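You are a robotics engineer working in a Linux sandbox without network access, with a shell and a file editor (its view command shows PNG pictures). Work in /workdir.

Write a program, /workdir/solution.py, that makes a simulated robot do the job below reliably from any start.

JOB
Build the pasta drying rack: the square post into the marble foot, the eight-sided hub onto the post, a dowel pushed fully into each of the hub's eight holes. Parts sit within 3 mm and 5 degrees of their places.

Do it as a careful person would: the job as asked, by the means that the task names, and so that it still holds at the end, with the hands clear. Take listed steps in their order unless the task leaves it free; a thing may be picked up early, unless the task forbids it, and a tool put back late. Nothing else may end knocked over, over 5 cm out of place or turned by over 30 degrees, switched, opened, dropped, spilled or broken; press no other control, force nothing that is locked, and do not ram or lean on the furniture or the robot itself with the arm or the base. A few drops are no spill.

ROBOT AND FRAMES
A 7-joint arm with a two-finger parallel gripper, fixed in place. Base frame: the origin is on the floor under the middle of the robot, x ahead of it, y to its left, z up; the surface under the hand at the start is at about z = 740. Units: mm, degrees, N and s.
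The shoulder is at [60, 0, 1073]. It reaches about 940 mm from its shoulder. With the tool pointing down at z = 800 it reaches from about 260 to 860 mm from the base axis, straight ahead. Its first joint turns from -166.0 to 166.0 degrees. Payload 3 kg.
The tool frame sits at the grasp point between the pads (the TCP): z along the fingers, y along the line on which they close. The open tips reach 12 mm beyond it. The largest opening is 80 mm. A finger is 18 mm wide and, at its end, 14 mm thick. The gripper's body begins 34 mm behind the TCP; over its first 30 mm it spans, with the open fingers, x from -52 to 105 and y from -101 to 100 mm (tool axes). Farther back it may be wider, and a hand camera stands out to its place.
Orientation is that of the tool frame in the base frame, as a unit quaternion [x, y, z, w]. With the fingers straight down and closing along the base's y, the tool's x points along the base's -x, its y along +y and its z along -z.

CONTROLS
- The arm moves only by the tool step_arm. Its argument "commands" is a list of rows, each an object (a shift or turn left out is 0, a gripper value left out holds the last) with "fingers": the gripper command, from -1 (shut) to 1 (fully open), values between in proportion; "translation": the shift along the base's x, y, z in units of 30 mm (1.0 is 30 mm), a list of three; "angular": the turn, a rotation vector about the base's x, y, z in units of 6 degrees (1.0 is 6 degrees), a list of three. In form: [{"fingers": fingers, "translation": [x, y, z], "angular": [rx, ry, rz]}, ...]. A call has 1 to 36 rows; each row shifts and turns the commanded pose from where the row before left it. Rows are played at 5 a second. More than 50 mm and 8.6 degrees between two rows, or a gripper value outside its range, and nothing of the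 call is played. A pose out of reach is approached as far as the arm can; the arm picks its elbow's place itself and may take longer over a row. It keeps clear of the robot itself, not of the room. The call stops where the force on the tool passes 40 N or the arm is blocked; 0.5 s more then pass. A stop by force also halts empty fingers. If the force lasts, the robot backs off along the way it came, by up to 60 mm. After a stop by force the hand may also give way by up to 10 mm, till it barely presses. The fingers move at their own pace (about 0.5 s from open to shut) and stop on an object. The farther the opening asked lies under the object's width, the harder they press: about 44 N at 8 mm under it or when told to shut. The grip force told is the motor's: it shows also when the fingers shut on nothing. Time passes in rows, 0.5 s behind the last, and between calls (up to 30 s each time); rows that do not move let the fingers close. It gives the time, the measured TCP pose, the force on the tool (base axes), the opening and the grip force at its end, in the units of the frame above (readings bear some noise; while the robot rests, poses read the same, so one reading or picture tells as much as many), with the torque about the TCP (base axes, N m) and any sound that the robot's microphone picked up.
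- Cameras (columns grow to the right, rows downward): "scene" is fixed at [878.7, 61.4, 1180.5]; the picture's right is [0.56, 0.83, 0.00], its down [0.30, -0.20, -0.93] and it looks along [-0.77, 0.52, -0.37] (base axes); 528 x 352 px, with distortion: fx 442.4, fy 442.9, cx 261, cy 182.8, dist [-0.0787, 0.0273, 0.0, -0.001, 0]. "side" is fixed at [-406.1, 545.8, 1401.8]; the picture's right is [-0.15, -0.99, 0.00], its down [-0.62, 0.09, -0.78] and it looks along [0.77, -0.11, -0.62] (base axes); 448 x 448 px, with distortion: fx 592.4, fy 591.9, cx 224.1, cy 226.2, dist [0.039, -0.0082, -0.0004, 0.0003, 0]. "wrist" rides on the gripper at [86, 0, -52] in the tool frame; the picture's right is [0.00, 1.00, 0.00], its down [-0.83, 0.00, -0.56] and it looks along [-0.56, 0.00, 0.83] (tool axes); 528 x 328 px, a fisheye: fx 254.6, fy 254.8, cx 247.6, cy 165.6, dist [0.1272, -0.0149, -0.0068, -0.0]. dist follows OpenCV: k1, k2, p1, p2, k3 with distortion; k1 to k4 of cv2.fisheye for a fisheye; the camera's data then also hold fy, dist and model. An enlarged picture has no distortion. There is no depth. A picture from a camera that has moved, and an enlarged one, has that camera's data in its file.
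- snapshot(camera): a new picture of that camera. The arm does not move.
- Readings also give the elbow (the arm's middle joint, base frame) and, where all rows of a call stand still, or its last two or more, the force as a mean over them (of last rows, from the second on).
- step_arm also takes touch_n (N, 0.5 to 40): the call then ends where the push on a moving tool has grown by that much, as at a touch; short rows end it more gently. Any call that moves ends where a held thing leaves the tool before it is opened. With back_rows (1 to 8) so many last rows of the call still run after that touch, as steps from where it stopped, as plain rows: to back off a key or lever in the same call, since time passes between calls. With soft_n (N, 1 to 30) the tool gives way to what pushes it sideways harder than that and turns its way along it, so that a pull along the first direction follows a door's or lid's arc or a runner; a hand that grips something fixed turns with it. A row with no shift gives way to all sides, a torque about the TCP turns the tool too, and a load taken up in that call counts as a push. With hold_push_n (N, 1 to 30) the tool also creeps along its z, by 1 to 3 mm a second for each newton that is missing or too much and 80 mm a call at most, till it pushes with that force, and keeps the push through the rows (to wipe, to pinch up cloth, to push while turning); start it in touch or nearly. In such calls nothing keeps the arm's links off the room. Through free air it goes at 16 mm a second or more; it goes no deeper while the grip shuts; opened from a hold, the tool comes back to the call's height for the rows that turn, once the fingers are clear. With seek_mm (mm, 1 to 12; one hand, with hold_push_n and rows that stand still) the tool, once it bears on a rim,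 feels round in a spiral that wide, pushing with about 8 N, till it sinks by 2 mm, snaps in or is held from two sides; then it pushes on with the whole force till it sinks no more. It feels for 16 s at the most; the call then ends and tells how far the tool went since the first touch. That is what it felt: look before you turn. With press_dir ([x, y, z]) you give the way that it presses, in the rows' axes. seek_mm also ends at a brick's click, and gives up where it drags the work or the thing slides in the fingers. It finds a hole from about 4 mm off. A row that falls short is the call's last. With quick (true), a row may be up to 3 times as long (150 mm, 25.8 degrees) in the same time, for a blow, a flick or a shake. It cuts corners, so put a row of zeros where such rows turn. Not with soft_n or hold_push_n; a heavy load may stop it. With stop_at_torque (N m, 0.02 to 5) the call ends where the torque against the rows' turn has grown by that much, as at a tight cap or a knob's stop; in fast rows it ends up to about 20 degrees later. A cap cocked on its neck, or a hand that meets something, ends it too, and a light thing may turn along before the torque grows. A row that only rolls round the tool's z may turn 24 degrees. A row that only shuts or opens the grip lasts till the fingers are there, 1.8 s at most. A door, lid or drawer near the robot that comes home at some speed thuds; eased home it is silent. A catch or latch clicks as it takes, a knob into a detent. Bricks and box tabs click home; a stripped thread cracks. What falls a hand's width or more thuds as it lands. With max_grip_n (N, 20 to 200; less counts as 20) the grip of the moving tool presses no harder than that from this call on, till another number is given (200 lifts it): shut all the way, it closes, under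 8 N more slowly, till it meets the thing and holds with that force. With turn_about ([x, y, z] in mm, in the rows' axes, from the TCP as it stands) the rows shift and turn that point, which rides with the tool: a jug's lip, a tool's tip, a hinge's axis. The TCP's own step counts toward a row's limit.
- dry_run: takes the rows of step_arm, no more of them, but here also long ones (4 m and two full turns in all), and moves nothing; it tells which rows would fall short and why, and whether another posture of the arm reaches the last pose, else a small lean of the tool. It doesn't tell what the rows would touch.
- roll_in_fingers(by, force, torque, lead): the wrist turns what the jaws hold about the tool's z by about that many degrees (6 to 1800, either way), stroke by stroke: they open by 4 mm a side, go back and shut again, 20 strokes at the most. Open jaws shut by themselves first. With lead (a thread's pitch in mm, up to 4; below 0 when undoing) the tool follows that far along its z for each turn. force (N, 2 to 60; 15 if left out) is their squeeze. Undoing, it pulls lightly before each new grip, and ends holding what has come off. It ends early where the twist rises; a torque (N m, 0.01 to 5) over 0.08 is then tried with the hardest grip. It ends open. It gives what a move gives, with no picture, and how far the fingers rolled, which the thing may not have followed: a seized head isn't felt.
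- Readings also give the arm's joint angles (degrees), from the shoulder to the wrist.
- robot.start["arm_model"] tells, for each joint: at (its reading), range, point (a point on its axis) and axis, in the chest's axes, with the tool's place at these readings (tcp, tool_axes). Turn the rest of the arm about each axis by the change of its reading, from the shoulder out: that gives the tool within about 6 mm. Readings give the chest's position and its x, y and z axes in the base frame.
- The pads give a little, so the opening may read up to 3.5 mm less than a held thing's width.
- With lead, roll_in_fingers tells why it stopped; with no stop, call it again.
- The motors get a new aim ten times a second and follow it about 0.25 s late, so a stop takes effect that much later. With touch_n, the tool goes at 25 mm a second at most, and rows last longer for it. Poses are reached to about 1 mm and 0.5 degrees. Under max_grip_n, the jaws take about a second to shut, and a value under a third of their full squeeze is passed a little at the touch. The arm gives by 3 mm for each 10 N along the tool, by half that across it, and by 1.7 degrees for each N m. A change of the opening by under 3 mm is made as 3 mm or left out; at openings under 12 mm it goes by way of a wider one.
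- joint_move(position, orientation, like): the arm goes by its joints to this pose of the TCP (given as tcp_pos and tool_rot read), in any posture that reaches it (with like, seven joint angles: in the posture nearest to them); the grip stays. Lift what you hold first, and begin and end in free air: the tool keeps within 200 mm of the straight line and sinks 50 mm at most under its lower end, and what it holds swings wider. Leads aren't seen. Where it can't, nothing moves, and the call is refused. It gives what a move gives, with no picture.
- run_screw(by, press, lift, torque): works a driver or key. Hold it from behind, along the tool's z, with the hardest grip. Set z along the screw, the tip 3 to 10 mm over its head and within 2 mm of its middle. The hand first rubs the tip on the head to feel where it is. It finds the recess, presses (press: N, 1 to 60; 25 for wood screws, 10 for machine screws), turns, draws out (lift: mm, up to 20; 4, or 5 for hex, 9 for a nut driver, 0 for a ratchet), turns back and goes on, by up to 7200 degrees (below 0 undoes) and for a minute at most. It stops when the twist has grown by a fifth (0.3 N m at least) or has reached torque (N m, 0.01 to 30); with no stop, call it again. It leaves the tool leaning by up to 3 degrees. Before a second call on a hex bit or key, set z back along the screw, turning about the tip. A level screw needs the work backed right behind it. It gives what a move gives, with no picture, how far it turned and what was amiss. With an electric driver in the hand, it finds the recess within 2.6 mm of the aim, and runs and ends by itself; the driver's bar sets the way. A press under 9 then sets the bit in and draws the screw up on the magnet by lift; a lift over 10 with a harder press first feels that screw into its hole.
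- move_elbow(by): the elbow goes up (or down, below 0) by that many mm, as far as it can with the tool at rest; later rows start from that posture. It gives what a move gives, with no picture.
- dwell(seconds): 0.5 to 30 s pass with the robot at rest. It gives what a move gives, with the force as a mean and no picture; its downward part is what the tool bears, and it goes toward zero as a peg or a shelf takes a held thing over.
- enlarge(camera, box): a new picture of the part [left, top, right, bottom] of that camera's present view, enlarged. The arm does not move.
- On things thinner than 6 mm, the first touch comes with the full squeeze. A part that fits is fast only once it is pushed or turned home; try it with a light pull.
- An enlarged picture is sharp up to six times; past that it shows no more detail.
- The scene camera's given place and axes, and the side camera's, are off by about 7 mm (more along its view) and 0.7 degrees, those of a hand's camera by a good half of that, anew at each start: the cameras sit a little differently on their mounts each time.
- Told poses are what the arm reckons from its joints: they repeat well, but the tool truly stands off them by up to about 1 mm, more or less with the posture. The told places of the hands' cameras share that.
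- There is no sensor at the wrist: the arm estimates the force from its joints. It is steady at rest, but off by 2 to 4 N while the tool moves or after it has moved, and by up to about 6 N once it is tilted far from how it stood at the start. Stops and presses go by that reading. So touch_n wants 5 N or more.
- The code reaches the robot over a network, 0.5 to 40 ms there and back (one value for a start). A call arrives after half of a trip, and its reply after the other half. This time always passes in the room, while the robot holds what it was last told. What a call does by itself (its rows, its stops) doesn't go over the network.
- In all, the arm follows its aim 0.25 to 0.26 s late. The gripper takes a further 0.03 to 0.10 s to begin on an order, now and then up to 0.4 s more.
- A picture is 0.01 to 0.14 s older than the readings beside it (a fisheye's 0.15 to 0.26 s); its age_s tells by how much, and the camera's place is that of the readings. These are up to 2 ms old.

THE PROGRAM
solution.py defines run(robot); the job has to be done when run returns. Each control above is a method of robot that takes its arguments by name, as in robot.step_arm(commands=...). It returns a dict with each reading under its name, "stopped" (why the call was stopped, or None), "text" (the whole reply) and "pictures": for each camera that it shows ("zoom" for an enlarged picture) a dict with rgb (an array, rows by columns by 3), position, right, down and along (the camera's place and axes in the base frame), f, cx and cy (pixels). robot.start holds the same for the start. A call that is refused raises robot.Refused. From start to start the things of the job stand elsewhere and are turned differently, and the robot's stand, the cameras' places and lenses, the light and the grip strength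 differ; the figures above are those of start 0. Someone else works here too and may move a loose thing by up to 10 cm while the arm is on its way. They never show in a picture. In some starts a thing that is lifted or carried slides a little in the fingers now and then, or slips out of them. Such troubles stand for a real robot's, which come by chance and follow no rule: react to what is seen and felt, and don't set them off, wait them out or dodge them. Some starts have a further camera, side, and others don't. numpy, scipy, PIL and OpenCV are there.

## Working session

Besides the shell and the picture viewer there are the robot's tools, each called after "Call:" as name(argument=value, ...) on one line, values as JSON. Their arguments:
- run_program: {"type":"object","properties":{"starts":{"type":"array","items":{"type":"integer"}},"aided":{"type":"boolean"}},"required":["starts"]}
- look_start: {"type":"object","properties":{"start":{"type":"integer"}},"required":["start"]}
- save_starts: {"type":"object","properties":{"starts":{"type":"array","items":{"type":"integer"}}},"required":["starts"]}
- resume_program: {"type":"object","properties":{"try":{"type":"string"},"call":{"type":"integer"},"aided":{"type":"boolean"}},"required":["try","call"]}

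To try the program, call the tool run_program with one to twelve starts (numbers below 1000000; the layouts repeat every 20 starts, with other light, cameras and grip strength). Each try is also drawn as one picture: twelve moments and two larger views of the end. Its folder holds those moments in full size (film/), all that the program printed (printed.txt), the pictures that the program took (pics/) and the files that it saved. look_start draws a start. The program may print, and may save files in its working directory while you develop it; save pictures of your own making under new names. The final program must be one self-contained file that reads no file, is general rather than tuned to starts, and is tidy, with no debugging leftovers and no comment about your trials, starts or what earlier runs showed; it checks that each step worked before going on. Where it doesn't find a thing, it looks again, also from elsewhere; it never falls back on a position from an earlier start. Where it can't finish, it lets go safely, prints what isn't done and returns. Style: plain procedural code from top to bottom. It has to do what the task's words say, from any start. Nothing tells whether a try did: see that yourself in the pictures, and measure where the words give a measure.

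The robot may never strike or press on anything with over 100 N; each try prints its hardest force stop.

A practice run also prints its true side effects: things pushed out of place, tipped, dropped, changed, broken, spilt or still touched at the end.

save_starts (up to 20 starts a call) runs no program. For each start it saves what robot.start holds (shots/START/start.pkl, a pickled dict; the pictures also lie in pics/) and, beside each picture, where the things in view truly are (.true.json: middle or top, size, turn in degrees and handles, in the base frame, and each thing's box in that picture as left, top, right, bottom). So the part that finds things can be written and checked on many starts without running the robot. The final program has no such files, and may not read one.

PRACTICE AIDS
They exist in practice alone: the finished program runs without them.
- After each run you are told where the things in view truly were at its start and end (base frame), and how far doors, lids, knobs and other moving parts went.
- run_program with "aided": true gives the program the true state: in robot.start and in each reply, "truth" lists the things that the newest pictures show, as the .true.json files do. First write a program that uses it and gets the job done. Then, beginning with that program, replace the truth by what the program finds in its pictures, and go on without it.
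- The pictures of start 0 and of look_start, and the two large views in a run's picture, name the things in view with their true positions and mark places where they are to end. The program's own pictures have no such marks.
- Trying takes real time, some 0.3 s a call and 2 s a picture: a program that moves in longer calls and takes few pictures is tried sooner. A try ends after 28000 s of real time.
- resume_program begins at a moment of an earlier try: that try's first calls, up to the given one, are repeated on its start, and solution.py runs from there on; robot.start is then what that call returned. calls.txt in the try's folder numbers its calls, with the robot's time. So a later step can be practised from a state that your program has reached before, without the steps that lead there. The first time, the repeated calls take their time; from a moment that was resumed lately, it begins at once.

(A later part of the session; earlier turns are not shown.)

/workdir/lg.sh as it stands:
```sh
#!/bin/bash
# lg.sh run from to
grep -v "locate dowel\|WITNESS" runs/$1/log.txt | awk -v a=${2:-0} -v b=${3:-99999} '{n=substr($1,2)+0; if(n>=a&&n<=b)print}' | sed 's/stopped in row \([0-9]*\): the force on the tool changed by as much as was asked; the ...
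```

```bash
cd /workdir; W=260 ./lg.sh 024_start30 336 720 | cut -c1-260 | grep -v "jump\|locate hub" | head -90; echo; W=220 ./lg.sh 024_start29 80 104
```

```text
[337 411s]   close_in [428.5 423.1 759.8] z[-0.637, 0.771, -0.001] x132.2 moved [-0.7 -0.1  1.6] q 0.89 d163 d164 TRUE dowel [429.0, 422.0, 758.0] yaw 40.0 tilt 90
[342 418s]   grasped dowel miss [ 0.32 -0.02  0.32] [-0.06  0.17 -0.16] op 10.5 F [ 0.22 -0.05 -0.14] q [ 48.  33.   3. 125.  18.  17.  84.]
[345 425s] == insert_dowel 2 cpu 32
[353 438s]   in hand dowel tip [53.98  0.65 14.16] change [0.35 0.65 0.27] turn [-0.    1.74  0.01] op 10.5 q 0.89 d166 d167
[368 461s]   PUSH hole 2 dir 67 len 55 pitch -174 roll 0 from [ 1.1 -0.7  2.4] f0 0.4 1:0.2 4:0.0 7:0.3 9:1.7 13:0.8 15:0.7 18:0.8 21:0.5 24:-0.2 26:3.0 28:5.2 -> True q [ 69.  22.   5.  97.  -8.  64. -56.]
[371 466s] == pick_dowel cpu 33
[371 466s]   plan grip [392.2 413.8 764.1] z[-0.036, 0.152, -0.988] x-49.9 held [25.7  0.   2.4] z[0.99, 0.0, -0.139] x-180.0 q [ 47.  11.   6. 150.  22.  15. -98.] merit 19
[379 480s]   close_in [408.5 394.9 758.7] z[-0.638, 0.77, -0.0] x137.5 moved [-0.   0.2  0.5] q 0.94 d168 d169 TRUE dowel [408.0, 395.0, 758.0] yaw 40.0 tilt 90
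[384 488s]   grasped dowel miss [-0.11  0.03  0.78] [-0.02 -0.28  0.13] op 10.8 F [0.6  1.2  0.23] q [  49.   30.    3.  132.   23.   14. -100.]
[387 494s] == insert_dowel 1 cpu 34
[394 505s]   in hand dowel tip [-57.65   0.81  15.69] change [-4.33  0.81  1.58] turn [-0.01  0.27 -0.06] op 10.8 q 0.90 d171 d172
[409 525s]   PUSH hole 1 dir 22 len 59 pitch -8 roll 0 from [ 1.2 -0.4  1.4] f0 1.0 1:0.4 4:0.4 7:-0.3 10:0.2 13:-0.6 16:-0.3 18:0.6 22:1.2 25:0.3 28:-0.5 31:0.5 -> False q [  68.   32.    2.   81.   -4.   75. -197.]
[417 538s]   in hand dowel tip [-58.15   0.91  16.42] change [-0.51  0.1   0.73] turn [-0.01  0.52 -0.09] op 10.8 q 0.92 d174 d175
[432 560s]   PUSH hole 1 dir 22 len 60 pitch -9 roll 0 from [3.  0.6 2.2] f0 2.3 1:-2.2 4:0.3 7:-0.5 9:-1.5 12:1.6 16:-1.5 18:0.4 22:-0.2 25:-1.0 28:0.3 30:-0.1 -> False q [  69.   32.    1.   81.   -4.   75. -198.]
[440 574s]   in hand dowel tip [-58.16   0.91  17.83] change [-0.01  0.    1.41] turn [ 0.    1.31 -0.01] op 10.8 q 0.93 d177 d178
[455 594s]   PUSH hole 1 dir 22 len 60 pitch -10 roll -0 from [-1.2  0.7  1.7] f0 1.8 1:1.0 4:-0.3 7:-0.7 10:0.2 13:-1.8 16:-0.6 19:1.6 22:0.1 25:0.9 28:-0.4 31:0.5 -> False q [  68.   33.    1.   79.   -4.   77. -198.]
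[463 608s]   in hand dowel tip [-57.98   0.93  17.63] change [ 0.18  0.02 -0.2 ] turn [-0.01 -0.12 -0.04] op 10.8 q 0.91 d180 d181
[478 630s]   PUSH hole 1 dir 21 len 60 pitch -10 roll -0 from [1.1 0.9 1.9] f0 0.7 1:0.9 4:0.4 6:-0.1 10:0.2 13:2.4 16:0.5 18:1.9 22:2.6 25:2.3 28:4.5 30:2.8 -> False q [  68.   33.    1.   79.   -4.   77. -197.]
[480 636s] !! TROUBLE the dowel doesn't go into its hole ['_run_module_as_main', '_run_code', 'build', 'insert_dowel'] q 0.91 d182 d183
[480 636s] == survey cpu 35
[487 643s] == inspect_rack cpu 36
[507 648s]    spoke 0 depth 22.0 droop 1.9 end 0 q 0.12 d187 TRUE d hub [309.0, 564.0, 997.0] yaw 133.0 tilt 0
[507 648s]    spoke 1 depth 22.0 droop 2.3 end 0 q 0.09 d188 d189 TRUE dowel [243.0, 640.0, 994.0] yaw -138.0 tilt 93
[507 648s]    spoke 2 depth 21.6 droop 2.6 end 1 q 0.73 d190 d191 TRUE dowel [243.0, 640.0, 994.0] yaw -138.0 tilt 93
[507 648s]    spoke 3 depth 21.3 droop 11.2 end 1 q 0.09 d192 d193 TRUE dowel [243.0, 640.0, 994.0] yaw -138.0 tilt 93
[507 648s]    spoke 4 depth 3.2 droop 11.3 end 1 q 0.09 d194 d195 TRUE d hub [309.0, 564.0, 997.0] yaw 133.0 tilt 0
[507 648s]    spoke 5 depth 1.9 droop 2.1 end 1 q 0.07 d196 TRUE d hub [309.0, 564.0, 997.0] yaw 133.0 tilt 0
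[507 648s]    spoke 6 depth 21.8 droop 8.3 end 0 q 0.21 d197 d198 TRUE d hub [309.0, 564.0, 997.0] yaw 133.0 tilt 0
[507 648s]    spoke 7 depth 4.6 droop 4.1 end 1 q 0.11 d199 d200 TRUE d hub [309.0, 564.0, 997.0] yaw 133.0 tilt 0
[507 648s]   holes {2: 21.6}
[507 648s]   loose [([356.0, 352.0, 758.0], 130), ([330.0, 330.0, 758.0], 130), ([461.0, 438.0, 758.0], 130), ([484.0, 452.0, 758.0], 129), ([304.0, 308.0, 758.0], 130), ([382.0, 373.0, 758.0], 130)]
[507 648s]   true  [([304.0, 308.0, 758.0], 130.0, 90), ([330.0, 329.0, 758.0], 130.0, 90), ([356.0, 351.0, 758.0], 130.0, 90), ([382.0, 373.0, 758.0], 130.0, 90), ([460.0, 438.0, 758.0], 130.0, 90), ([480.0, 454.0, 765.0], 130.0, 90)]
[507 648s] == insert_dowel None cpu 39
[514 660s]   in hand dowel tip [-57.89   0.95  18.25] change [0.09 0.02 0.62] turn [0.  0.5 0. ] op 10.8 q 0.79 d202 d203
[529 683s]   PUSH hole 1 dir 21 len 60 pitch -10 roll -0 from [ 1.4 -0.6  2.3] f0 -0.6 0:1.2 3:1.1 7:1.8 10:2.0 13:1.6 15:1.6 19:2.2 22:2.5 25:4.0 28:3.1 31:2.0 -> False q [  68.   34.    2.   78.   -4.   78. -196.]
[537 697s]   in hand dowel tip [-57.94   1.    18.53] change [-0.05  0.05  0.29] turn [-0.01  0.3  -0.04] op 10.8 q 0.91 d205 d206
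[547 712s]   PUSH hole 1 dir 22 len 60 pitch -11 roll 0 from [3.  0.2 1.8] f0 1.0 1:0.7 4:2.0 7:1.0 10:1.2 12:3.0 15:6.2 -> False q [  68.   37.    3.   72.   -5.   81. -196.]
[555 724s]   in hand dowel tip [-57.36   0.96  18.36] change [ 0.58 -0.04 -0.18] turn [0.   0.03 0.  ] op 10.8 q 0.88 d208 d209
[570 746s]   PUSH hole 1 dir 22 len 60 pitch -11 roll 0 from [-2.   0.2  1.7] f0 0.9 1:0.0 4:0.1 7:0.6 10:1.3 12:4.0 17:1.8 19:3.4 22:3.0 24:2.6 28:1.4 30:3.1 -> False q [  67.   34.    3.   78.   -5.   78. -197.]
[578 760s]   in hand dowel tip [-57.51   0.96  17.31] change [-0.15 -0.   -1.04] turn [-0.   -0.97  0.  ] op 10.8 q 0.89 d211 d212
[593 782s]   PUSH hole 1 dir 21 len 60 pitch -10 roll 0 from [0.9 0.9 1.6] f0 0.3 1:0.6 4:2.6 7:-0.4 11:-0.7 13:0.8 16:1.0 19:3.4 22:1.6 25:2.8 28:3.5 31:6.1 -> True q [  67.   33.    3.   79.   -4.   77. -196.]
[596 787s] == pick_dowel cpu 40
[596 787s]   plan grip [365.7 392.6 763.7] z[-0.027, 0.141, -0.99] x-49.8 held [25.7  0.   2.4] z[0.99, 0.0, -0.139] x-180.0 q [ 50.   7.   5. 156.  24.  13. -98.] merit 18
[604 802s]   close_in [382.2 373.6 758.5] z[-0.638, 0.77, -0.001] x128.2 moved [0.  0.1 0.3] q 0.94 d213 d214 TRUE dowel [382.0, 373.0, 758.0] yaw 40.0 tilt 90
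[609 810s]   grasped dowel miss [0.47 0.5  0.4 ] [ 0.05  0.11 -0.  ] op 10.8 F [ 0.45 -0.12 -1.38] q [  49.   28.    5.  137.   26.   10. -103.]
[612 817s] == insert_dowel 3 cpu 41
[620 830s]   in hand dowel tip [-57.2    0.98  15.53] change [-3.88  0.98  1.58] turn [-0.02  0.07 -0.16] op 10.8 q 0.94 d216 d217
[635 852s]   PUSH hole 3 dir 112 len 59 pitch -8 roll -1 from [1.1 0.4 2.2] f0 1.3 1:-1.9 4:-1.7 7:-1.3 11:-0.9 13:0.1 16:-0.2 19:-0.6 22:0.3 25:-0.3 28:0.6 30:3.0 -> False q [ 69.  12.   6. 114. -12.  54.  84.]
[643 866s]   in hand dowel tip [-57.93   1.01  17.05] change [-0.74  0.03  1.52] turn [ 0.    1.26 -0.02] op 10.8 q 0.94 d219 d220
[653 880s]   PUSH hole 3 dir 112 len 60 pitch -9 roll -1 from [ 3.1 -0.5  1.7] f0 0.6 1:-0.4 4:0.8 7:-0.8 10:0.6 13:2.9 15:5.0 -> False q [ 71.  11.   6. 114. -13.  55.  86.]
[661 892s]   in hand dowel tip [-57.88   1.05  17.11] change [0.05 0.04 0.06] turn [-0.01  0.1  -0.06] op 10.8 q 0.93 d222 d223
[676 913s]   PUSH hole 3 dir 112 len 60 pitch -10 roll -0 from [-0.8 -0.1  2.5] f0 0.4 1:-0.8 4:0.4 6:-0.2 10:1.5 13:1.1 16:0.9 19:-0.5 22:1.1 25:0.7 27:1.6 31:0.6 -> False q [ 70.  11.   4. 115. -12.  53.  84.]
[684 926s]   in hand dowel tip [-56.94   1.06  16.82] change [ 0.94  0.01 -0.29] turn [-0.01  0.06 -0.05] op 10.8 q 0.93 d225 d226
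[699 949s]   PUSH hole 3 dir 111 len 59 pitch -10 roll -1 from [1.1 0.5 2.4] f0 -0.1 1:0.3 4:-0.4 7:1.2 10:1.8 13:1.0 16:2.2 18:0.4 21:1.4 24:1.5 28:0.6 30:1.6 -> False q [ 71.  12.   4. 114. -13.  54.  85.]
[701 954s] !! TROUBLE the dowel doesn't go into its hole ['_run_module_as_main', '_run_code', 'build', 'insert_dowel'] q 0.93 d227 d228
[701 954s] == survey cpu 42
[708 967s] == inspect_rack cpu 43

[82 113s]   in hand post tip [-146.61   -0.66   33.25] change [-1.37  0.33 -8.24] turn [-0.01 -2.97 -0.13] op 23.5 q -0.84 d031 d032 roll 15 [376.9 638.4 921.6] z[-0.041, -0.035, -0.999] x-134.9 TRUE  post [379.0, 638.0,
[84 113s]   in hand post tip [-146.63   -0.57   33.1 ] change [-0.02  0.09 -0.16] turn [-0.   -0.04 -0.02] op 23.5 q -0.65 d033 d034 roll 15 [376.9 638.3 921.6] z[-0.041, -0.036, -0.999] x-134.9 TRUE  post [379.0, 638.0,
[89 121s]    STOPPED step_arm {'touch_n': 12} row 11 touch F [-1.3, -2.1, 1.1] tcp [372.2, 631.6, 929.4]
[90 126s]   pressed 14.1 20 [381.3 642.2 899.9] z[0.006, 0.006, -1.0] x-135.1 [-2.3  -4.59 12.53]
[93 129s]   in hand post tip [-146.66   -0.09   32.84] change [-0.03  0.48 -0.25] turn [-0.02 -0.2  -0.16] op 23.5 q -0.91 d035 d036 roll 15 [380.8 641.3 921.2] z[0.0, -0.007, -1.0] x-135.1 TRUE  post [382.0, 641.0, 936.
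[96 133s] !! TROUBLE the hand didn't get where it should (None) ['run', 'build', 'stand_post', 'seat', 'steer', 'move'] q -0.91 d037 d038
[96 133s] == survey cpu 8
[99 136s]   locate foot None  q 0.31 d039 TRUE dowel [546.0, 556.0, 758.0] yaw 49.0 tilt 90
[100 136s]   locate foot None  q 0.21 d040 TRUE  rest [468.0, 467.0, 749.0] yaw -41.0 tilt 0
[101 136s]   locate foot None  q 0.20 d041 TRUE d hub [215.0, 577.0, 779.0] yaw -58.0 tilt 0
[104 139s]   locate foot [378.2 641.6 741.2] z[-0.002, -0.006, 1.0] x44.9 moved [ 1.5 -2.   2.6] q 0.91 d042 TRUE  foot [380.0, 639.0, 767.0] yaw -45.0 tilt 0
```

```bash
cd /workdir; grep "locate hub\|PUSH" runs/024_start30/log.txt | sed 's/np.float64//g' | cut -c1-240 | head -60; cat runs/024_start30/printed.txt | head -30; ls runs/024_start30 | grep -v "^d[0-9]\|^state"
```

```text
[30 41s]   locate hub [195.1 452.1 739.3] z[-0.004, -0.002, 1.0] x27.9 moved [ 0.9 -1.1  1.3] q 0.96 d011 TRUE d hub [195.0, 451.0, 779.0] yaw 118.0 tilt 0
[89 123s]   locate hub [195.2 451.6 740.1] z[0.0, 0.005, 1.0] x27.8 moved [ 0.1 -0.4  0.7] q 0.96 d032 TRUE d hub [195.0, 451.0, 779.0] yaw 118.0 tilt 0
[116 165s]   locate hub [308.  565.5 957.8] z[0.0, 0.005, 1.0] x43.7 moved [ 0.4  0.4 -0.8] q 0.90 d038 TRUE d hub [309.0, 564.0, 997.0] yaw 134.0 tilt 0
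[136 204s]   locate hub [308.3 565.5 958.8] z[-0.002, -0.001, 1.0] x-1.4 moved [ 0.2 -1.2  2.9] q 1.00 d043 TRUE d hub [309.0, 564.0, 997.0] yaw 134.0 tilt 0
[137 204s]   locate hub [308.3 565.4 959. ] z[-0.001, -0.0, 1.0] x43.6 moved [ 0.  -0.1  0.2] q 1.00 d044 TRUE d hub [309.0, 564.0, 997.0] yaw 134.0 tilt 0
[147 207s]   locate hub [308.4 566.1 957.6] z[-0.004, 0.002, 1.0] x43.6 moved [ 0.1  0.7 -1.4] q 0.97 d045 TRUE d hub [309.0, 564.0, 997.0] yaw 134.0 tilt 0
[190 263s]   locate hub [308.3 566.  958.9] z[-0.001, -0.002, 1.0] x-1.4 moved [ 0.4 -1.1  2.8] q 1.00 d074 TRUE d hub [309.0, 564.0, 997.0] yaw 134.0 tilt 0
[191 263s]   locate hub [308.3 565.9 959. ] z[-0.001, -0.001, 1.0] x43.6 moved [-0.  -0.1  0.1] q 1.00 d075 TRUE d hub [309.0, 564.0, 997.0] yaw 134.0 tilt 0
[201 266s]   locate hub [308.5 566.1 957.8] z[-0.004, 0.002, 1.0] x43.6 moved [ 0.2  0.2 -1.1] q 0.97 d076 TRUE d hub [309.0, 564.0, 997.0] yaw 134.0 tilt 0
[244 321s]   locate hub [308.2 565.9 958.1] z[-0.001, -0.002, 1.0] x-1.4 moved [ 0.4 -1.1  2.2] q 1.00 d105 TRUE d hub [309.0, 564.0, 997.0] yaw 134.0 tilt 0
[245 321s]   locate hub [308.2 565.7 958.1] z[-0.001, -0.002, 1.0] x43.6 moved [ 0.  -0.1 -0.1] q 1.00 d106 TRUE d hub [309.0, 564.0, 997.0] yaw 134.0 tilt 0
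[255 324s]   locate hub [308.5 566.3 957.3] z[-0.004, 0.002, 1.0] x43.6 moved [ 0.2  0.6 -0.8] q 0.97 d107 TRUE d hub [309.0, 564.0, 997.0] yaw 134.0 tilt 0
[298 379s]   locate hub [308.2 565.7 959. ] z[-0.001, -0.001, 1.0] x-1.4 moved [ 0.3 -1.   3.1] q 1.00 d136 TRUE d hub [309.0, 564.0, 997.0] yaw 134.0 tilt 0
[299 379s]   locate hub [308.3 565.6 958.8] z[-0.001, -0.001, 1.0] x43.6 moved [ 0.  -0.1 -0.2] q 1.00 d137 TRUE d hub [309.0, 564.0, 997.0] yaw 134.0 tilt 0
[309 382s]   locate hub [308.7 565.6 957.5] z[-0.004, 0.003, 1.0] x43.6 moved [ 0.5 -0.  -1.3] q 0.98 d138 TRUE d hub [309.0, 564.0, 997.0] yaw 134.0 tilt 0
[349 432s]   locate hub [308.1 565.5 958. ] z[-0.004, 0.001, 1.0] x43.6 moved [-0.7 -0.1  0.5] q 0.94 d165 TRUE d hub [309.0, 564.0, 997.0] yaw 134.0 tilt 0
[368 461s]   PUSH hole 2 dir 67 len 55 pitch -174 roll 0 from [ 1.1 -0.7  2.4] f0 0.4 1:0.2 4:0.0 7:0.3 9:1.7 13:0.8 15:0.7 18:0.8 21:0.5 24:-0.2 26:3.0 28:5.2 -> True q [ 69.  22.   5.  97.  -8.  64. -56.]
[390 499s]   locate hub [308.  565.7 958.3] z[-0.008, 0.005, 1.0] x43.2 moved [-0.1  0.2  0.3] q 0.88 d170 TRUE d hub [308.0, 565.0, 997.0] yaw 133.0 tilt 1
[409 525s]   PUSH hole 1 dir 22 len 59 pitch -8 roll 0 from [ 1.2 -0.4  1.4] f0 1.0 1:0.4 4:0.4 7:-0.3 10:0.2 13:-0.6 16:-0.3 18:0.6 22:1.2 25:0.3 28:-0.5 31:0.5 -> False q [  68.   32.    2.   81.   -4.   75. -197.]
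[413 533s]   locate hub [307.7 565.2 958.1] z[-0.006, 0.003, 1.0] x43.3 moved [-0.3 -0.4 -0.2] q 0.88 d173 TRUE d hub [308.0, 564.0, 997.0] yaw 133.0 tilt 1
[432 560s]   PUSH hole 1 dir 22 len 60 pitch -9 roll 0 from [3.  0.6 2.2] f0 2.3 1:-2.2 4:0.3 7:-0.5 9:-1.5 12:1.6 16:-1.5 18:0.4 22:-0.2 25:-1.0 28:0.3 30:-0.1 -> False q [  69.   32.    1.   81.   -4.   75. -198.]
[436 568s]   locate hub [308.  565.4 958.1] z[-0.003, -0.0, 1.0] x43.2 moved [0.3 0.1 0. ] q 0.86 d176 TRUE d hub [308.0, 564.0, 997.0] yaw 133.0 tilt 0
[455 594s]   PUSH hole 1 dir 22 len 60 pitch -10 roll -0 from [-1.2  0.7  1.7] f0 1.8 1:1.0 4:-0.3 7:-0.7 10:0.2 13:-1.8 16:-0.6 19:1.6 22:0.1 25:0.9 28:-0.4 31:0.5 -> False q [  68.   33.    1.   79.   -4.   77. -198.]
[459 602s]   locate hub [307.7 565.8 958.2] z[0.002, -0.007, 1.0] x42.3 moved [-0.4  0.4  0.1] q 0.86 d179 TRUE d hub [308.0, 564.0, 997.0] yaw 132.0 tilt 0
[478 630s]   PUSH hole 1 dir 21 len 60 pitch -10 roll -0 from [1.1 0.9 1.9] f0 0.7 1:0.9 4:0.4 6:-0.1 10:0.2 13:2.4 16:0.5 18:1.9 22:2.6 25:2.3 28:4.5 30:2.8 -> False q [  68.   33.    1.   79.   -4.   77. -197.]
[487 643s]   locate hub [308.4 565.9 957.7] z[-0.008, 0.007, 1.0] x-2.4 moved [ 1.5 -2.1  2.6] q 0.98 d184 TRUE d hub [309.0, 564.0, 997.0] yaw 133.0 tilt 0
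[489 646s]   locate hub [308.3 565.4 957.9] z[-0.0, -0.0, 1.0] x42.6 moved [-0.1 -0.5  0.1] q 0.70 d185 TRUE d hub [309.0, 564.0, 997.0] yaw 133.0 tilt 0
[499 648s]   locate hub [308.9 565.5 958. ] z[-0.008, 0.007, 1.0] x42.6 moved [0.6 0.1 0.1] q 0.97 d186 TRUE d hub [309.0, 564.0, 997.0] yaw 133.0 tilt 0
[510 655s]   locate hub [307.8 565.7 958.2] z[-0.003, -0.002, 1.0] x42.8 moved [-1.1  0.2  0.2] q 0.88 d201 TRUE d hub [309.0, 564.0, 997.0] yaw 133.0 tilt 0
[529 683s]   PUSH hole 1 dir 21 len 60 pitch -10 roll -0 from [ 1.4 -0.6  2.3] f0 -0.6 0:1.2 3:1.1 7:1.8 10:2.0 13:1.6 15:1.6 19:2.2 22:2.5 25:4.0 28:3.1 31:2.0 -> False q [  68.   34.    2.   78.   -4.   78. -196.]
[533 691s]   locate hub [307.7 565.4 958.3] z[-0.008, 0.002, 1.0] x43.3 moved [-0.1 -0.3  0.1] q 0.89 d204 TRUE d hub [308.0, 564.0, 997.0] yaw 133.0 tilt 1
[547 712s]   PUSH hole 1 dir 22 len 60 pitch -11 roll 0 from [3.  0.2 1.8] f0 1.0 1:0.7 4:2.0 7:1.0 10:1.2 12:3.0 15:6.2 -> False q [  68.   37.    3.   72.   -5.   81. -196.]
[551 718s]   locate hub [307.5 565.7 957.7] z[0.001, -0.006, 1.0] x43.3 moved [-0.2  0.3 -0.6] q 0.83 d207 TRUE d hub [309.0, 564.0, 997.0] yaw 133.0 tilt 0
[570 746s]   PUSH hole 1 dir 22 len 60 pitch -11 roll 0 from [-2.   0.2  1.7] f0 0.9 1:0.0 4:0.1 7:0.6 10:1.3 12:4.0 17:1.8 19:3.4 22:3.0 24:2.6 28:1.4 30:3.1 -> False q [  67.   34.    3.   78.   -5.   78. -197.]
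[574 754s]   locate hub [307.9 565.5 958.3] z[0.002, -0.006, 1.0] x42.4 moved [ 0.3 -0.2  0.6] q 0.83 d210 TRUE d hub [309.0, 564.0, 997.0] yaw 132.0 tilt 0
[593 782s]   PUSH hole 1 dir 21 len 60 pitch -10 roll 0 from [0.9 0.9 1.6] f0 0.3 1:0.6 4:2.6 7:-0.4 11:-0.7 13:0.8 16:1.0 19:3.4 22:1.6 25:2.8 28:3.5 31:6.1 -> True q [  67.   33.    3.   79.   -4.   77. -196.]
[616 824s]   locate hub [306.5 566.3 958.3] z[-0.007, 0.015, 1.0] x43.1 moved [-1.4  0.9  0. ] q 0.82 d215 TRUE d hub [307.0, 566.0, 997.0] yaw 133.0 tilt 1
[635 852s]   PUSH hole 3 dir 112 len 59 pitch -8 roll -1 from [1.1 0.4 2.2] f0 1.3 1:-1.9 4:-1.7 7:-1.3 11:-0.9 13:0.1 16:-0.2 19:-0.6 22:0.3 25:-0.3 28:0.6 30:3.0 -> False q [ 69.  12.   6. 114. -12.  54.  84.]
[639 860s]   locate hub [306.4 566.3 958.4] z[0.0, 0.023, 1.0] x43.0 moved [-0.  -0.1  0.1] q 0.86 d218 TRUE d hub [307.0, 566.0, 997.0] yaw 133.0 tilt 2
[653 880s]   PUSH hole 3 dir 112 len 60 pitch -9 roll -1 from [ 3.1 -0.5  1.7] f0 0.6 1:-0.4 4:0.8 7:-0.8 10:0.6 13:2.9 15:5.0 -> False q [ 71.  11.   6. 114. -13.  55.  86.]
[657 886s]   locate hub [307.1 565.6 958.7] z[0.012, 0.007, 1.0] x43.0 moved [ 0.7 -0.7  0.3] q 0.81 d221 TRUE d hub [309.0, 565.0, 997.0] yaw 133.0 tilt 1
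[676 913s]   PUSH hole 3 dir 112 len 60 pitch -10 roll -0 from [-0.8 -0.1  2.5] f0 0.4 1:-0.8 4:0.4 6:-0.2 10:1.5 13:1.1 16:0.9 19:-0.5 22:1.1 25:0.7 27:1.6 31:0.6 -> False q [ 70.  11.   4. 115. -12.  53.  84.]
[680 920s]   locate hub [306.3 566.5 958.5] z[-0.003, 0.018, 1.0] x43.0 moved [-0.8  0.9 -0.2] q 0.81 d224 TRUE d hub [307.0, 566.0, 997.0] yaw 133.0 tilt 1
[699 949s]   PUSH hole 3 dir 111 len 59 pitch -10 roll -1 from [1.1 0.5 2.4] f0 -0.1 1:0.3 4:-0.4 7:1.2 10:1.8 13:1.0 16:2.2 18:0.4 21:1.4 24:1.5 28:0.6 30:1.6 -> False q [ 71.  12.   4. 114. -13.  54.  85.]
[708 967s]   locate hub [307.3 567.6 957. ] z[-0.012, 0.027, 1.0] x-1.9 moved [ 2.3 -3.2  2.7] q 0.97 d229 TRUE d hub [307.0, 566.0, 997.0] yaw 133.0 tilt 2
[710 970s]   locate hub [306.8 567.8 957.3] z[-0.0, 0.0, 1.0] x43.0 moved [-0.5  0.2  0.3] q 0.70 d230 TRUE d hub [307.0, 566.0, 997.0] yaw 133.0 tilt 2
[720 972s]   locate hub [307.  567.3 957.2] z[-0.012, 0.026, 1.0] x43.1 moved [ 0.2 -0.5 -0.1] q 0.97 d231 TRUE d hub [307.0, 566.0, 997.0] yaw 133.0 tilt 2
[732 985s]   locate hub [306.2 566.5 958.5] z[-0.003, 0.019, 1.0] x42.9 moved [-0.8 -0.8  1.3] q 0.83 d246 TRUE d hub [307.0, 566.0, 997.0] yaw 133.0 tilt 2
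[751 1013s]   PUSH hole 3 dir 111 len 60 pitch -9 roll -1 from [ 1.2 -0.7  2.4] f0 1.3 1:-0.5 4:-0.6 7:-0.5 9:0.1 13:-0.3 15:0.7 18:2.6 22:2.7 25:1.5 27:1.9 30:0.5 -> False q [ 73.  12.   2. 114. -12.  54.  84.]
[755 1020s]   locate hub [306.4 566.3 958.4] z[-0.001, 0.02, 1.0] x42.9 moved [ 0.2 -0.1 -0.1] q 0.88 d249 TRUE d hub [307.0, 566.0, 997.0] yaw 133.0 tilt 2
[774 1047s]   PUSH hole 3 dir 111 len 60 pitch -10 roll -1 from [ 3.  -0.   2.4] f0 -0.5 0:0.3 4:1.5 7:1.8 9:1.7 12:3.0 14:3.9 17:5.4 21:3.3 24:0.7 27:2.3 30:3.5 -> False q [ 70.  11.   5. 114. -13.  54.  85.]
[778 1054s]   locate hub [306.4 566.6 958.3] z[-0.008, 0.011, 1.0] x42.9 moved [ 0.   0.2 -0.2] q 0.83 d252 TRUE d hub [307.0, 566.0, 997.0] yaw 133.0 tilt 1
[797 1083s]   PUSH hole 3 dir 111 len 60 pitch -12 roll -1 from [-0.8 -0.9  2.2] f0 -0.2 0:0.7 4:1.2 7:1.6 9:1.2 13:0.8 16:1.8 18:1.2 22:2.2 25:1.5 28:2.0 30:3.1 -> False q [ 72.  12.   4. 114. -16.  54.  87.]
[801 1091s]   locate hub [306.5 566.6 958.2] z[-0.01, 0.012, 1.0] x42.9 moved [ 0.   0.1 -0. ] q 0.87 d255 TRUE d hub [307.0, 566.0, 997.0] yaw 133.0 tilt 1
[820 1119s]   PUSH hole 3 dir 111 len 60 pitch -9 roll -1 from [ 0.  -0.6  2.7] f0 0.8 1:-0.1 3:-0.8 7:0.8 10:-0.4 13:-0.5 16:-0.0 18:0.9 21:0.9 24:1.1 28:-0.5 31:0.9 -> False q [ 71.  12.   4. 114. -13.  54.  85.]
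[829 1137s]   locate hub [307.5 567.1 958.1] z[-0.011, 0.028, 1.0] x-2.0 moved [ 1.7 -3.8  2.8] q 0.97 d260 TRUE d hub [307.0, 566.0, 997.0] yaw 133.0 tilt 2
[831 1140s]   locate hub [307.  568.1 958.2] z[-0.0, -0.0, 1.0] x42.9 moved [-0.5  1.1  0. ] q 0.80 d261 TRUE d hub [307.0, 566.0, 997.0] yaw 133.0 tilt 2
[841 1142s]   locate hub [307.3 567.3 957.3] z[-0.012, 0.027, 1.0] x43.0 moved [ 0.2 -0.9 -0.8] q 0.96 d262 TRUE d hub [307.0, 566.0, 997.0] yaw 133.0 tilt 2
[853 1155s]   locate hub [306.7 566.4 958.2] z[-0.003, 0.02, 1.0] x42.9 moved [-0.6 -0.8  0.9] q 0.83 d277 TRUE d hub [307.0, 566.0, 997.0] yaw 133.0 tilt 2
[874 1186s]   PUSH hole 3 dir 111 len 60 pitch 1 roll -2 from [ 0.7 -0.   2.2] f0 -0.2 1:1.4 4:-0.5 7:-0.6 10:0.0 13:1.4 14:3.2 19:1.4 22:2.8 24:3.1 27:3.7 31:5.3 -> False q [ 70.  13.   3. 111.  -0.  58.  75.]
Trouble: the dowel slipped out of the fingers.
Trouble: the dowel slipped out of the fingers.
Trouble: the dowel slipped out of the fingers.
Trouble: the dowel slipped out of the fingers.
Trouble: the dowel doesn't go into its hole.
Trouble: the dowel doesn't go into its hole.
Trouble: the dowel doesn't go into its hole.
Trouble: a dowel is out of its hole.
Trouble: no dowel lies where the hand can grip it.
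Trouble: no dowel lies where the hand can grip it.
Trouble: no dowel lies where the hand can grip it.
Trouble: no dowel lies where the hand can grip it.
Trouble: no dowel lies where the hand can grip it.
Not done: no dowel in 1 of the holes.
calls.txt
film
film.png
log.txt
pics
printed.txt
solution.py
```

```bash
cd /workdir; for s in 22 24 25 27 29; do echo == $s; grep "PUSH" runs/024_start$s/log.txt | sed 's/np.float64//g; s/PUSH hole//; s/ q \[.*//' | cut -c1-200; done; grep -c "" runs/024_start30/log.txt;  grep "PUSH" runs/024_start30/log.txt | tail -9| sed 's/np.float64//g; s/PUSH hole//; s/ q \[.*//' | cut -c1-200
```

```text
== 22
[175 270s]    2 dir 55 len 56 pitch -172 roll -24 from [ 0.8 -0.9  2.3] f0 -1.0 1:0.2 4:1.2 5:4.9 -> False
[197 303s]    2 dir 54 len 56 pitch -172 roll -24 from [ 2.5 -1.1  1.5] f0 0.2 1:1.4 4:1.4 7:0.9 10:1.1 13:0.4 16:1.0 19:1.7 22:1.3 25:2.9 26:6.0 -> True
[239 372s]    3 dir 99 len 55 pitch -8 roll -1 from [1.  0.3 1.5] f0 1.6 1:-0.2 3:0.2 7:0.2 10:-0.2 13:-0.4 17:0.7 19:1.0 23:0.4 25:0.2 26:3.6 27:5.6 -> True
[281 445s]    1 dir 9 len 80 pitch 26 roll 1 from [ 1.5 -0.8  1.9] f0 0.0 1:0.1 4:0.8 7:-0.3 10:0.3 13:0.3 16:0.1 19:0.4 22:0.3 25:-0.5 27:4.2 30:6.7 -> True
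[322 510s]    0 dir -36 len 53 pitch 0 roll -22 from [0.8 0.2 1.9] f0 0.5 1:-0.7 4:-0.4 7:-1.4 10:-0.7 13:0.1 16:0.6 19:-1.0 22:-0.0 24:2.7 25:5.7 -> True
[416 628s]    4 dir 144 len 57 pitch -8 roll -1 from [ 0.6 -0.1  2. ] f0 1.3 1:-0.3 4:0.5 7:-0.3 10:-0.0 12:-0.3 16:0.8 18:1.1 22:1.0 24:1.4 26:6.6 -> True
[457 692s]    7 dir -81 len 54 pitch -8 roll 1 from [0.8 0.8 2. ] f0 -0.8 1:1.1 4:2.5 7:1.3 10:2.3 13:2.6 16:2.3 19:0.6 22:1.9 24:5.1 25:8.6 -> True
[498 754s]    6 dir -126 len 55 pitch -8 roll 0 from [1.  0.1 1.9] f0 1.4 1:0.0 4:0.7 7:0.9 10:2.2 14:0.9 16:1.0 19:0.8 22:1.6 24:2.8 26:5.7 -> True
[539 818s]    5 dir -171 len 55 pitch -8 roll 0 from [1.2 0.4 2. ] f0 1.5 2:0.0 4:0.8 7:1.4 10:1.0 13:1.1 16:1.1 19:1.8 22:1.9 25:1.7 27:6.3 -> True
== 24
[170 235s]    2 dir 80 len 55 pitch -8 roll 0 from [0.4 0.2 1.7] f0 0.9 1:0.1 4:-0.9 7:-0.3 10:-0.1 14:-0.1 16:0.3 19:-0.7 22:-0.8 24:2.0 25:4.8 -> True
[211 300s]    1 dir 36 len 55 pitch -172 roll -0 from [1.2 0.5 2.1] f0 0.4 2:1.2 4:1.3 7:0.8 10:1.4 13:1.8 16:1.6 20:1.4 22:2.4 25:2.7 27:5.9 -> True
[253 370s]    3 dir 126 len 56 pitch -7 roll -1 from [ 0.6 -0.3  1.6] f0 0.2 1:-0.0 5:-0.5 7:-0.0 11:-1.1 13:0.2 17:-0.5 20:-0.1 22:-1.2 26:-0.3 27:4.1 29:7.2 -> True
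[294 437s]    0 dir -9 len 55 pitch 0 roll 2 from [ 1.1 -0.4  1.9] f0 1.7 1:-0.5 5:0.0 7:-0.3 10:0.3 13:0.6 17:0.3 20:1.4 23:0.6 25:3.1 27:5.6 -> True
[336 502s]    7 dir -54 len 56 pitch -5 roll 1 from [1.3 0.3 2.3] f0 1.5 0:1.4 4:0.6 7:0.4 10:0.9 13:1.1 16:1.8 19:2.0 22:1.6 25:2.8 27:4.4 29:5.3 -> True
[377 566s]    4 dir 172 len 55 pitch -8 roll -0 from [0.8 0.  1.6] f0 -1.1 1:0.9 4:1.0 7:0.8 10:0.7 13:0.7 17:0.6 20:0.0 23:1.3 25:5.1 28:7.3 -> True
[490 708s]    6 dir -98 len 149 pitch -178 roll -0 from [ 0.8 -0.1  2. ] f0 1.3 2:-1.0 4:-0.1 8:0.2 11:0.2 13:0.1 17:-0.3 19:-0.2 23:0.5 25:1.5 26:5.9 -> True
[530 776s]    5 dir -143 len 55 pitch -8 roll 0 from [-0.  -0.3  1.5] f0 -0.3 1:0.4 4:0.9 6:4.2 11:0.4 14:0.7 17:0.8 19:0.9 23:0.9 26:3.5 27:6.7 -> True
== 25
[385 455s]    2 dir 62 len 55 pitch -175 roll -0 from [1.1 0.2 2.7] f0 0.2 1:1.5 4:0.4 7:0.7 9:-0.4 13:-0.1 15:-0.4 19:-0.5 21:-1.2 24:0.6 26:2.7 27:4.9 -> True
[426 522s]    3 dir 107 len 54 pitch -8 roll -0 from [0.6 0.1 2.5] f0 -1.9 1:0.0 4:1.2 7:0.1 9:0.9 13:1.2 16:1.5 19:2.0 22:1.9 24:4.7 25:7.2 -> True
[531 647s]    1 dir 17 len 52 pitch 1 roll 1 from [ 1.6 -0.5  2.2] f0 1.1 1:-1.0 4:0.6 6:0.0 10:1.2 13:0.9 16:0.1 19:1.0 22:0.2 25:2.5 26:7.1 -> True
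[573 713s]    0 dir -28 len 53 pitch -4 roll -11 from [ 1.2 -0.5  2.4] f0 1.5 1:-0.4 4:0.3 7:-0.3 10:1.0 13:2.2 16:1.2 19:0.8 22:1.7 23:5.4 -> True
[616 781s]    4 dir 152 len 53 pitch -5 roll -1 from [ 0.8 -0.1  1.8] f0 -0.1 1:-0.3 4:-0.5 7:-0.8 10:0.4 13:-0.3 16:-0.9 19:-2.1 22:-1.0 25:1.4 26:5.0 -> True
[655 844s]    7 dir -73 len 53 pitch -8 roll 1 from [0.8 0.1 1.9] f0 2.4 1:-0.5 4:0.5 7:0.3 10:0.4 13:1.0 16:0.6 19:1.2 21:2.0 23:5.1 -> True
[699 913s]    5 dir -163 len 52 pitch 1 roll -1 from [ 0.6 -0.5  2.4] f0 0.9 1:0.5 4:0.2 7:0.5 10:2.9 13:1.7 15:0.3 18:-0.0 21:0.5 25:1.4 26:3.6 29:6.1 -> True
[744 984s]    6 dir -118 len 54 pitch -6 roll 0 from [ 1.  -0.2  1.7] f0 4.1 1:-1.4 3:-1.8 7:-2.0 10:-1.2 13:-2.0 16:-1.4 19:-1.9 22:-0.7 24:2.2 25:4.6 -> True
== 27
[200 292s]    2 dir 57 len 54 pitch -172 roll -12 from [ 1.9 -0.9  1.5] f0 1.1 1:0.3 4:0.6 7:-0.2 10:0.6 13:1.3 16:0.8 19:0.5 22:0.6 24:3.6 26:6.1 -> True
[241 359s]    1 dir 12 len 77 pitch 20 roll 12 from [1.  0.5 2.3] f0 1.0 1:-0.7 4:-0.4 7:-0.4 10:-0.3 13:-0.0 16:-0.5 19:-0.5 22:-0.3 25:0.2 27:5.5 -> True
[276 421s]    3 dir 102 len 55 pitch -7 roll -1 from [0.6 0.9 2.6] f0 2.0 1:-0.7 4:-0.1 6:3.4 7:5.4 -> False
[299 455s]    3 dir 102 len 55 pitch -7 roll -0 from [ 2.8 -0.1  1.8] f0 0.8 1:0.6 4:0.7 6:2.4 10:1.3 13:1.2 15:1.4 18:1.4 22:0.7 24:1.8 26:4.9 28:5.6 -> True
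[341 524s]    0 dir -33 len 54 pitch 0 roll -23 from [1.4 0.6 2.4] f0 -0.7 1:0.5 4:0.9 6:1.6 10:1.0 13:1.0 16:1.2 18:1.4 22:1.1 24:1.5 26:5.5 28:6.6 -> True
[382 593s]    4 dir 147 len 55 pitch -8 roll -1 from [ 0.8 -0.6  1.9] f0 1.6 1:-1.4 4:-1.6 7:-1.3 10:-0.7 13:-0.3 16:0.3 18:0.2 22:-0.6 24:2.5 26:5.5 -> True
[423 661s]    7 dir -78 len 55 pitch -8 roll 1 from [ 0.9 -0.4  2.1] f0 -0.8 0:0.3 3:-0.4 7:-0.2 10:0.1 13:0.8 16:1.2 19:1.1 22:0.8 24:3.0 25:5.9 -> True
[464 727s]    6 dir -123 len 55 pitch -8 roll 0 from [ 1.1 -0.3  2. ] f0 -0.3 1:0.2 4:-0.8 7:-1.0 10:-1.1 13:-0.5 16:0.1 19:0.1 22:0.6 25:1.5 26:4.8 -> True
[504 807s]    5 dir -168 len 55 pitch -8 roll 0 from [0.8 0.6 2.2] f0 0.2 1:-0.6 4:0.2 6:0.2 10:0.3 13:0.2 16:0.2 19:0.7 22:0.4 25:1.7 27:5.9 -> True
== 29
[200 296s]    2 dir 71 len 56 pitch -172 roll -12 from [0.8 0.  1.9] f0 0.9 2:-0.2 4:0.8 7:1.3 10:1.5 13:1.7 16:1.6 19:2.0 22:1.6 24:2.3 26:5.9 28:7.2 -> True
[242 365s]    3 dir 116 len 54 pitch -8 roll -0 from [ 1.3 -0.4  2. ] f0 1.9 1:0.6 3:0.7 7:0.4 10:1.3 13:0.8 15:1.1 19:1.3 21:1.2 25:1.0 26:4.5 27:5.5 -> True
[284 434s]    1 dir 26 len 53 pitch 174 roll -13 from [1.  0.5 2.3] f0 0.8 1:0.2 4:-0.5 7:2.0 10:1.7 13:1.8 16:1.4 19:2.8 22:2.4 25:2.3 27:5.4 29:6.8 -> True
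[325 502s]    0 dir -18 len 53 pitch 8 roll -23 from [ 1.6 -0.1  2.3] f0 -0.6 1:1.2 4:1.1 7:1.5 10:0.6 13:1.1 15:1.3 19:0.9 21:0.8 24:3.6 26:7.6 -> True
[364 563s]    7 dir -64 len 54 pitch -8 roll -11 from [1.3 0.8 2.6] f0 0.8 0:0.0 3:0.4 7:0.1 10:0.4 13:0.2 16:1.2 19:1.0 22:1.0 23:3.6 25:6.0 -> True
[457 680s]    4 dir 161 len 56 pitch -8 roll -1 from [0.8 0.1 2.4] f0 1.8 1:-0.2 4:-0.2 7:0.3 10:1.6 13:1.5 16:1.6 19:1.2 22:1.0 24:2.0 26:7.0 -> True
[557 807s]    6 dir -108 len 56 pitch -8 roll 0 from [ 1.2 -0.   2.1] f0 0.2 1:1.5 4:1.8 8:2.4 10:1.9 14:1.5 16:2.0 20:0.9 23:1.0 25:3.8 26:7.3 -> True
[654 927s]    5 dir -153 len 54 pitch -7 roll 0 from [1.3 0.1 1.8] f0 0.3 0:0.5 4:0.9 7:1.0 10:1.4 13:2.1 16:1.6 19:2.9 22:3.1 25:4.8 26:8.6 -> True
[691 971s]    2 dir 72 len 54 pitch -8 roll 0 from [ -1.5  -0.5 -18.4] f0 0.9 21:2.3 22:6.2 -> True
591
[820 1119s]    3 dir 111 len 60 pitch -9 roll -1 from [ 0.  -0.6  2.7] f0 0.8 1:-0.1 3:-0.8 7:0.8 10:-0.4 13:-0.5 16:-0.0 18:0.9 21:0.9 24:1.1 28:-0.5 31:0.9 -> False
[874 1186s]    3 dir 111 len 60 pitch 1 roll -2 from [ 0.7 -0.   2.2] f0 -0.2 1:1.4 4:-0.5 7:-0.6 10:0.0 13:1.4 14:3.2 19:1.4 22:2.8 24:3.1 27:3.7 31:5.3 -> False
[893 1215s]    3 dir 111 len 63 pitch -0 roll -1 from [ 3.  -0.2  1.6] f0 -0.0 1:0.2 4:-0.1 7:-0.3 9:0.6 13:1.7 15:4.4 16:7.1 -> True
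[932 1282s]    0 dir -24 len 53 pitch -7 roll 1 from [0.9 0.1 1.7] f0 -0.3 1:0.4 4:1.9 7:0.3 10:3.5 13:2.9 16:1.7 19:1.0 22:1.4 24:6.1 -> True
[974 1348s]    4 dir 156 len 61 pitch -8 roll -1 from [ 0.6 -0.3  2.1] f0 -0.6 1:0.1 4:0.0 7:0.5 9:1.9 13:2.3 16:2.2 19:2.0 22:3.0 25:1.6 28:3.2 29:6.8 -> True
[1016 1417s]    5 dir -159 len 56 pitch -8 roll -1 from [0.6 0.2 2.2] f0 -2.1 1:1.5 4:2.4 7:3.1 10:3.3 12:3.7 16:2.6 19:1.8 22:1.2 25:2.1 26:5.1 30:6.2 32:6.6 -> True
[1058 1491s]    7 dir -69 len 54 pitch -7 roll 0 from [1.2 0.  2.7] f0 1.2 1:-0.7 4:0.7 5:3.9 7:7.2 -> False
[1082 1527s]    7 dir -69 len 55 pitch -7 roll 0 from [3.  0.  2.1] f0 0.3 1:-0.6 5:1.7 7:2.2 10:1.0 13:1.4 16:1.4 19:1.4 22:-0.4 24:-0.0 26:3.7 28:4.9 31:7.7 -> True
[1122 1598s]    6 dir -114 len 53 pitch 9 roll 0 from [1.1 0.4 2.2] f0 0.4 2:0.6 4:0.3 7:1.6 10:0.0 13:0.2 16:0.4 19:-0.4 22:0.5 24:2.2 25:5.1 -> True
```

View /workdir/runs/024_start30/film.png

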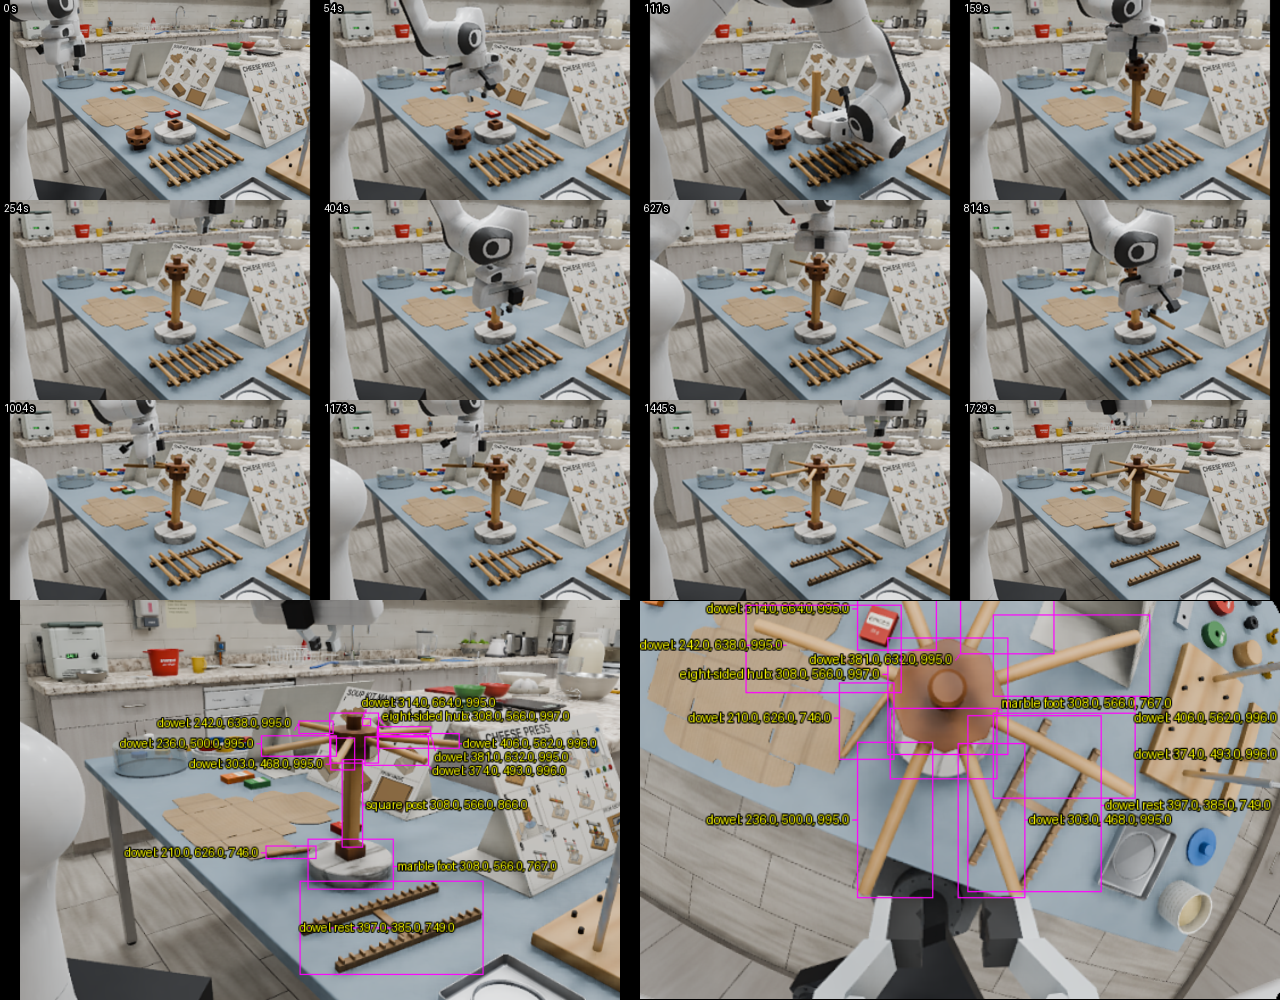

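```bash
cd /workdir; cat mont.py; R=runs/024_start30; SC=0.6 python3 mont.py tmp/m.png 2 $R/d171*.jpg $R/d172*.jpg $R/d216*.jpg $R/d217*.jpg; grep "in hand dowel" runs/024_start*/log.txt runs/023_start*/log.txt | sed 's/.*start\([0-9]*\).log.txt:/\1 /' | awk '{print}' | cut -c1-150 | awk '{s=$0; match(s,/change \[ *-?[0-9.]+/); c=substr(s,RSTART+8,RLENGTH-8)+0; if(c>2||c<-2)print}'
```

```text
import sys,cv2,numpy as np
out,cols=sys.argv[1],int(sys.argv[2]); fs=sys.argv[3:]
import os
sc=float(os.environ.get('SC',1))
ims=[cv2.imread(f) for f in fs]
ims=[cv2.resize(i,None,fx=sc,fy=sc,interpolation=cv2.INTER_AREA) for i in ims]
H=max(i.shape[0] for i in ims);W=max(i.shape[1] for i in ims)
M=np.zeros((H*((len(ims)+cols-1)//cols),W*cols,3),np.uint8)
for k,im in enumerate(ims):
    cv2.putText(im,os.path.basename(fs[k])[:-4],(3,14),0,0.5,(0,0,255),1)
    M[k//cols*H:k//cols*H+im.shape[0],k%cols*W:k%cols*W+im.shape[1]]=im
cv2.imwrite(out,M)
22 [402 609s]   in hand dowel tip [-55.08  -0.89  14.21] change [-2.04 -0.89 -0.  ] turn [ 0.   -0.13  0.02] op 11.1 q 0.99 d100 d101
24 [319 480s]   in hand dowel tip [-55.14   0.11  12.58] change [-2.41  0.11 -0.94] turn [ 0.   -2.55  0.02] op 11.1 q 0.94 d077 d078
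24 [476 689s]   in hand dowel tip [148.24   0.44  10.63] change [-2.53  0.44  5.62] turn [-0.   -2.11  0.13] op 10.9 q 1.00 d127 d128
30 [394 505s]   in hand dowel tip [-57.65   0.81  15.69] change [-4.33  0.81  1.58] turn [-0.01  0.27 -0.06] op 10.8 q 0.90 d171 d172
30 [620 830s]   in hand dowel tip [-57.2    0.98  15.53] change [-3.88  0.98  1.58] turn [-0.02  0.07 -0.16] op 10.8 q 0.94 d216 d217
30 [859 1161s]   in hand dowel tip [-60.     0.99  10.13] change [-2.21 -0.25 -1.04] turn [-0.   -0.37  0.11] op 10.5 q 0.93 d280 d281
30 [882 1199s]   in hand dowel tip [-62.75   1.19  11.91] change [-2.75  0.2   1.78] turn [ 0.    1.   -0.06] op 10.5 q 0.92 d283 d284
30 [959 1327s]   in hand dowel tip [-59.67   1.02  16.41] change [-6.11  1.02  2.01] turn [-0.05  0.48 -0.15] op 10.8 q 0.90 d293 d294
15 [183 289s]   in hand dowel tip [50.49  0.67  0.83] change [-2.54  0.67  1.1 ] turn [-0.01 -0.21 -0.12] op 10.9 q 0.82 d046 d047
15 [305 496s]   in hand dowel tip [-50.94   0.94   9.24] change [ 2.26  0.94 -4.65] turn [-0.04 -5.76 -0.25] op 10.9 q 0.95 d061 d062
15 [346 561s]   in hand dowel tip [-50.26   0.87  13.8 ] change [ 2.38  0.87 -0.26] turn [-0.02 -0.   -0.17] op 10.9 q 0.99 d068 d069
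15 [428 689s]   in hand dowel tip [-51.4    0.99  13.26] change [ 2.33  0.99 -1.02] turn [-0.03 -1.53 -0.24] op 10.9 q 0.96 d078 d079
23 [189 292s]   in hand dowel tip [-46.11  -0.62  10.92] change [ 7.03 -0.62 -2.61] turn [-0.02 -1.16 -0.19] op 10.8 q 0.90 d052 d053
23 [203 312s]   in hand dowel tip [-48.49  -0.5   11.88] change [-2.38  0.12  0.97] turn [-0.01  0.3  -0.07] op 10.8 q 0.91 d055 d056
23 [361 578s]   in hand dowel tip [-51.15  -0.38  12.89] change [ 2.28 -0.38 -0.91] turn [-0.04 -0.33 -0.3 ] op 10.8 q 0.93 d075 d076
28 [258 386s]   in hand dowel tip [-50.02  -0.06  12.21] change [ 2.82 -0.06 -1.1 ] turn [ 0.03 -0.46  0.17] op 10.7 q 0.99 d059 d060
28 [375 575s]   in hand dowel tip [-51.02  -0.06  12.61] change [ 2.12 -0.06 -0.99] turn [ 0.02 -0.41  0.15] op 10.7 q 1.00 d074 d075
28 [454 705s]   in hand dowel tip [-51.25  -0.07  12.52] change [ 2.36 -0.07 -1.09] turn [ 0.02 -0.47  0.15] op 10.4 q 0.93 d084 d085
9 [352 546s]   in hand dowel tip [-51.83   0.04  12.66] change [ 2.24  0.04 -1.48] turn [ 0.03 -0.39  0.2 ] op 10.9 q 0.99 d087 d088
9 [393 615s]   in hand dowel tip [-51.22   0.06  11.78] change [ 2.31  0.06 -1.89] turn [ 0.03 -0.35  0.18] op 10.7 q 1.00 d092 d093
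9 [472 746s]   in hand dowel tip [-51.72   0.2   12.56] change [ 2.09  0.2  -1.53] turn [ 0.   -0.45  0.02] op 10.7 q 0.99 d102 d103
```

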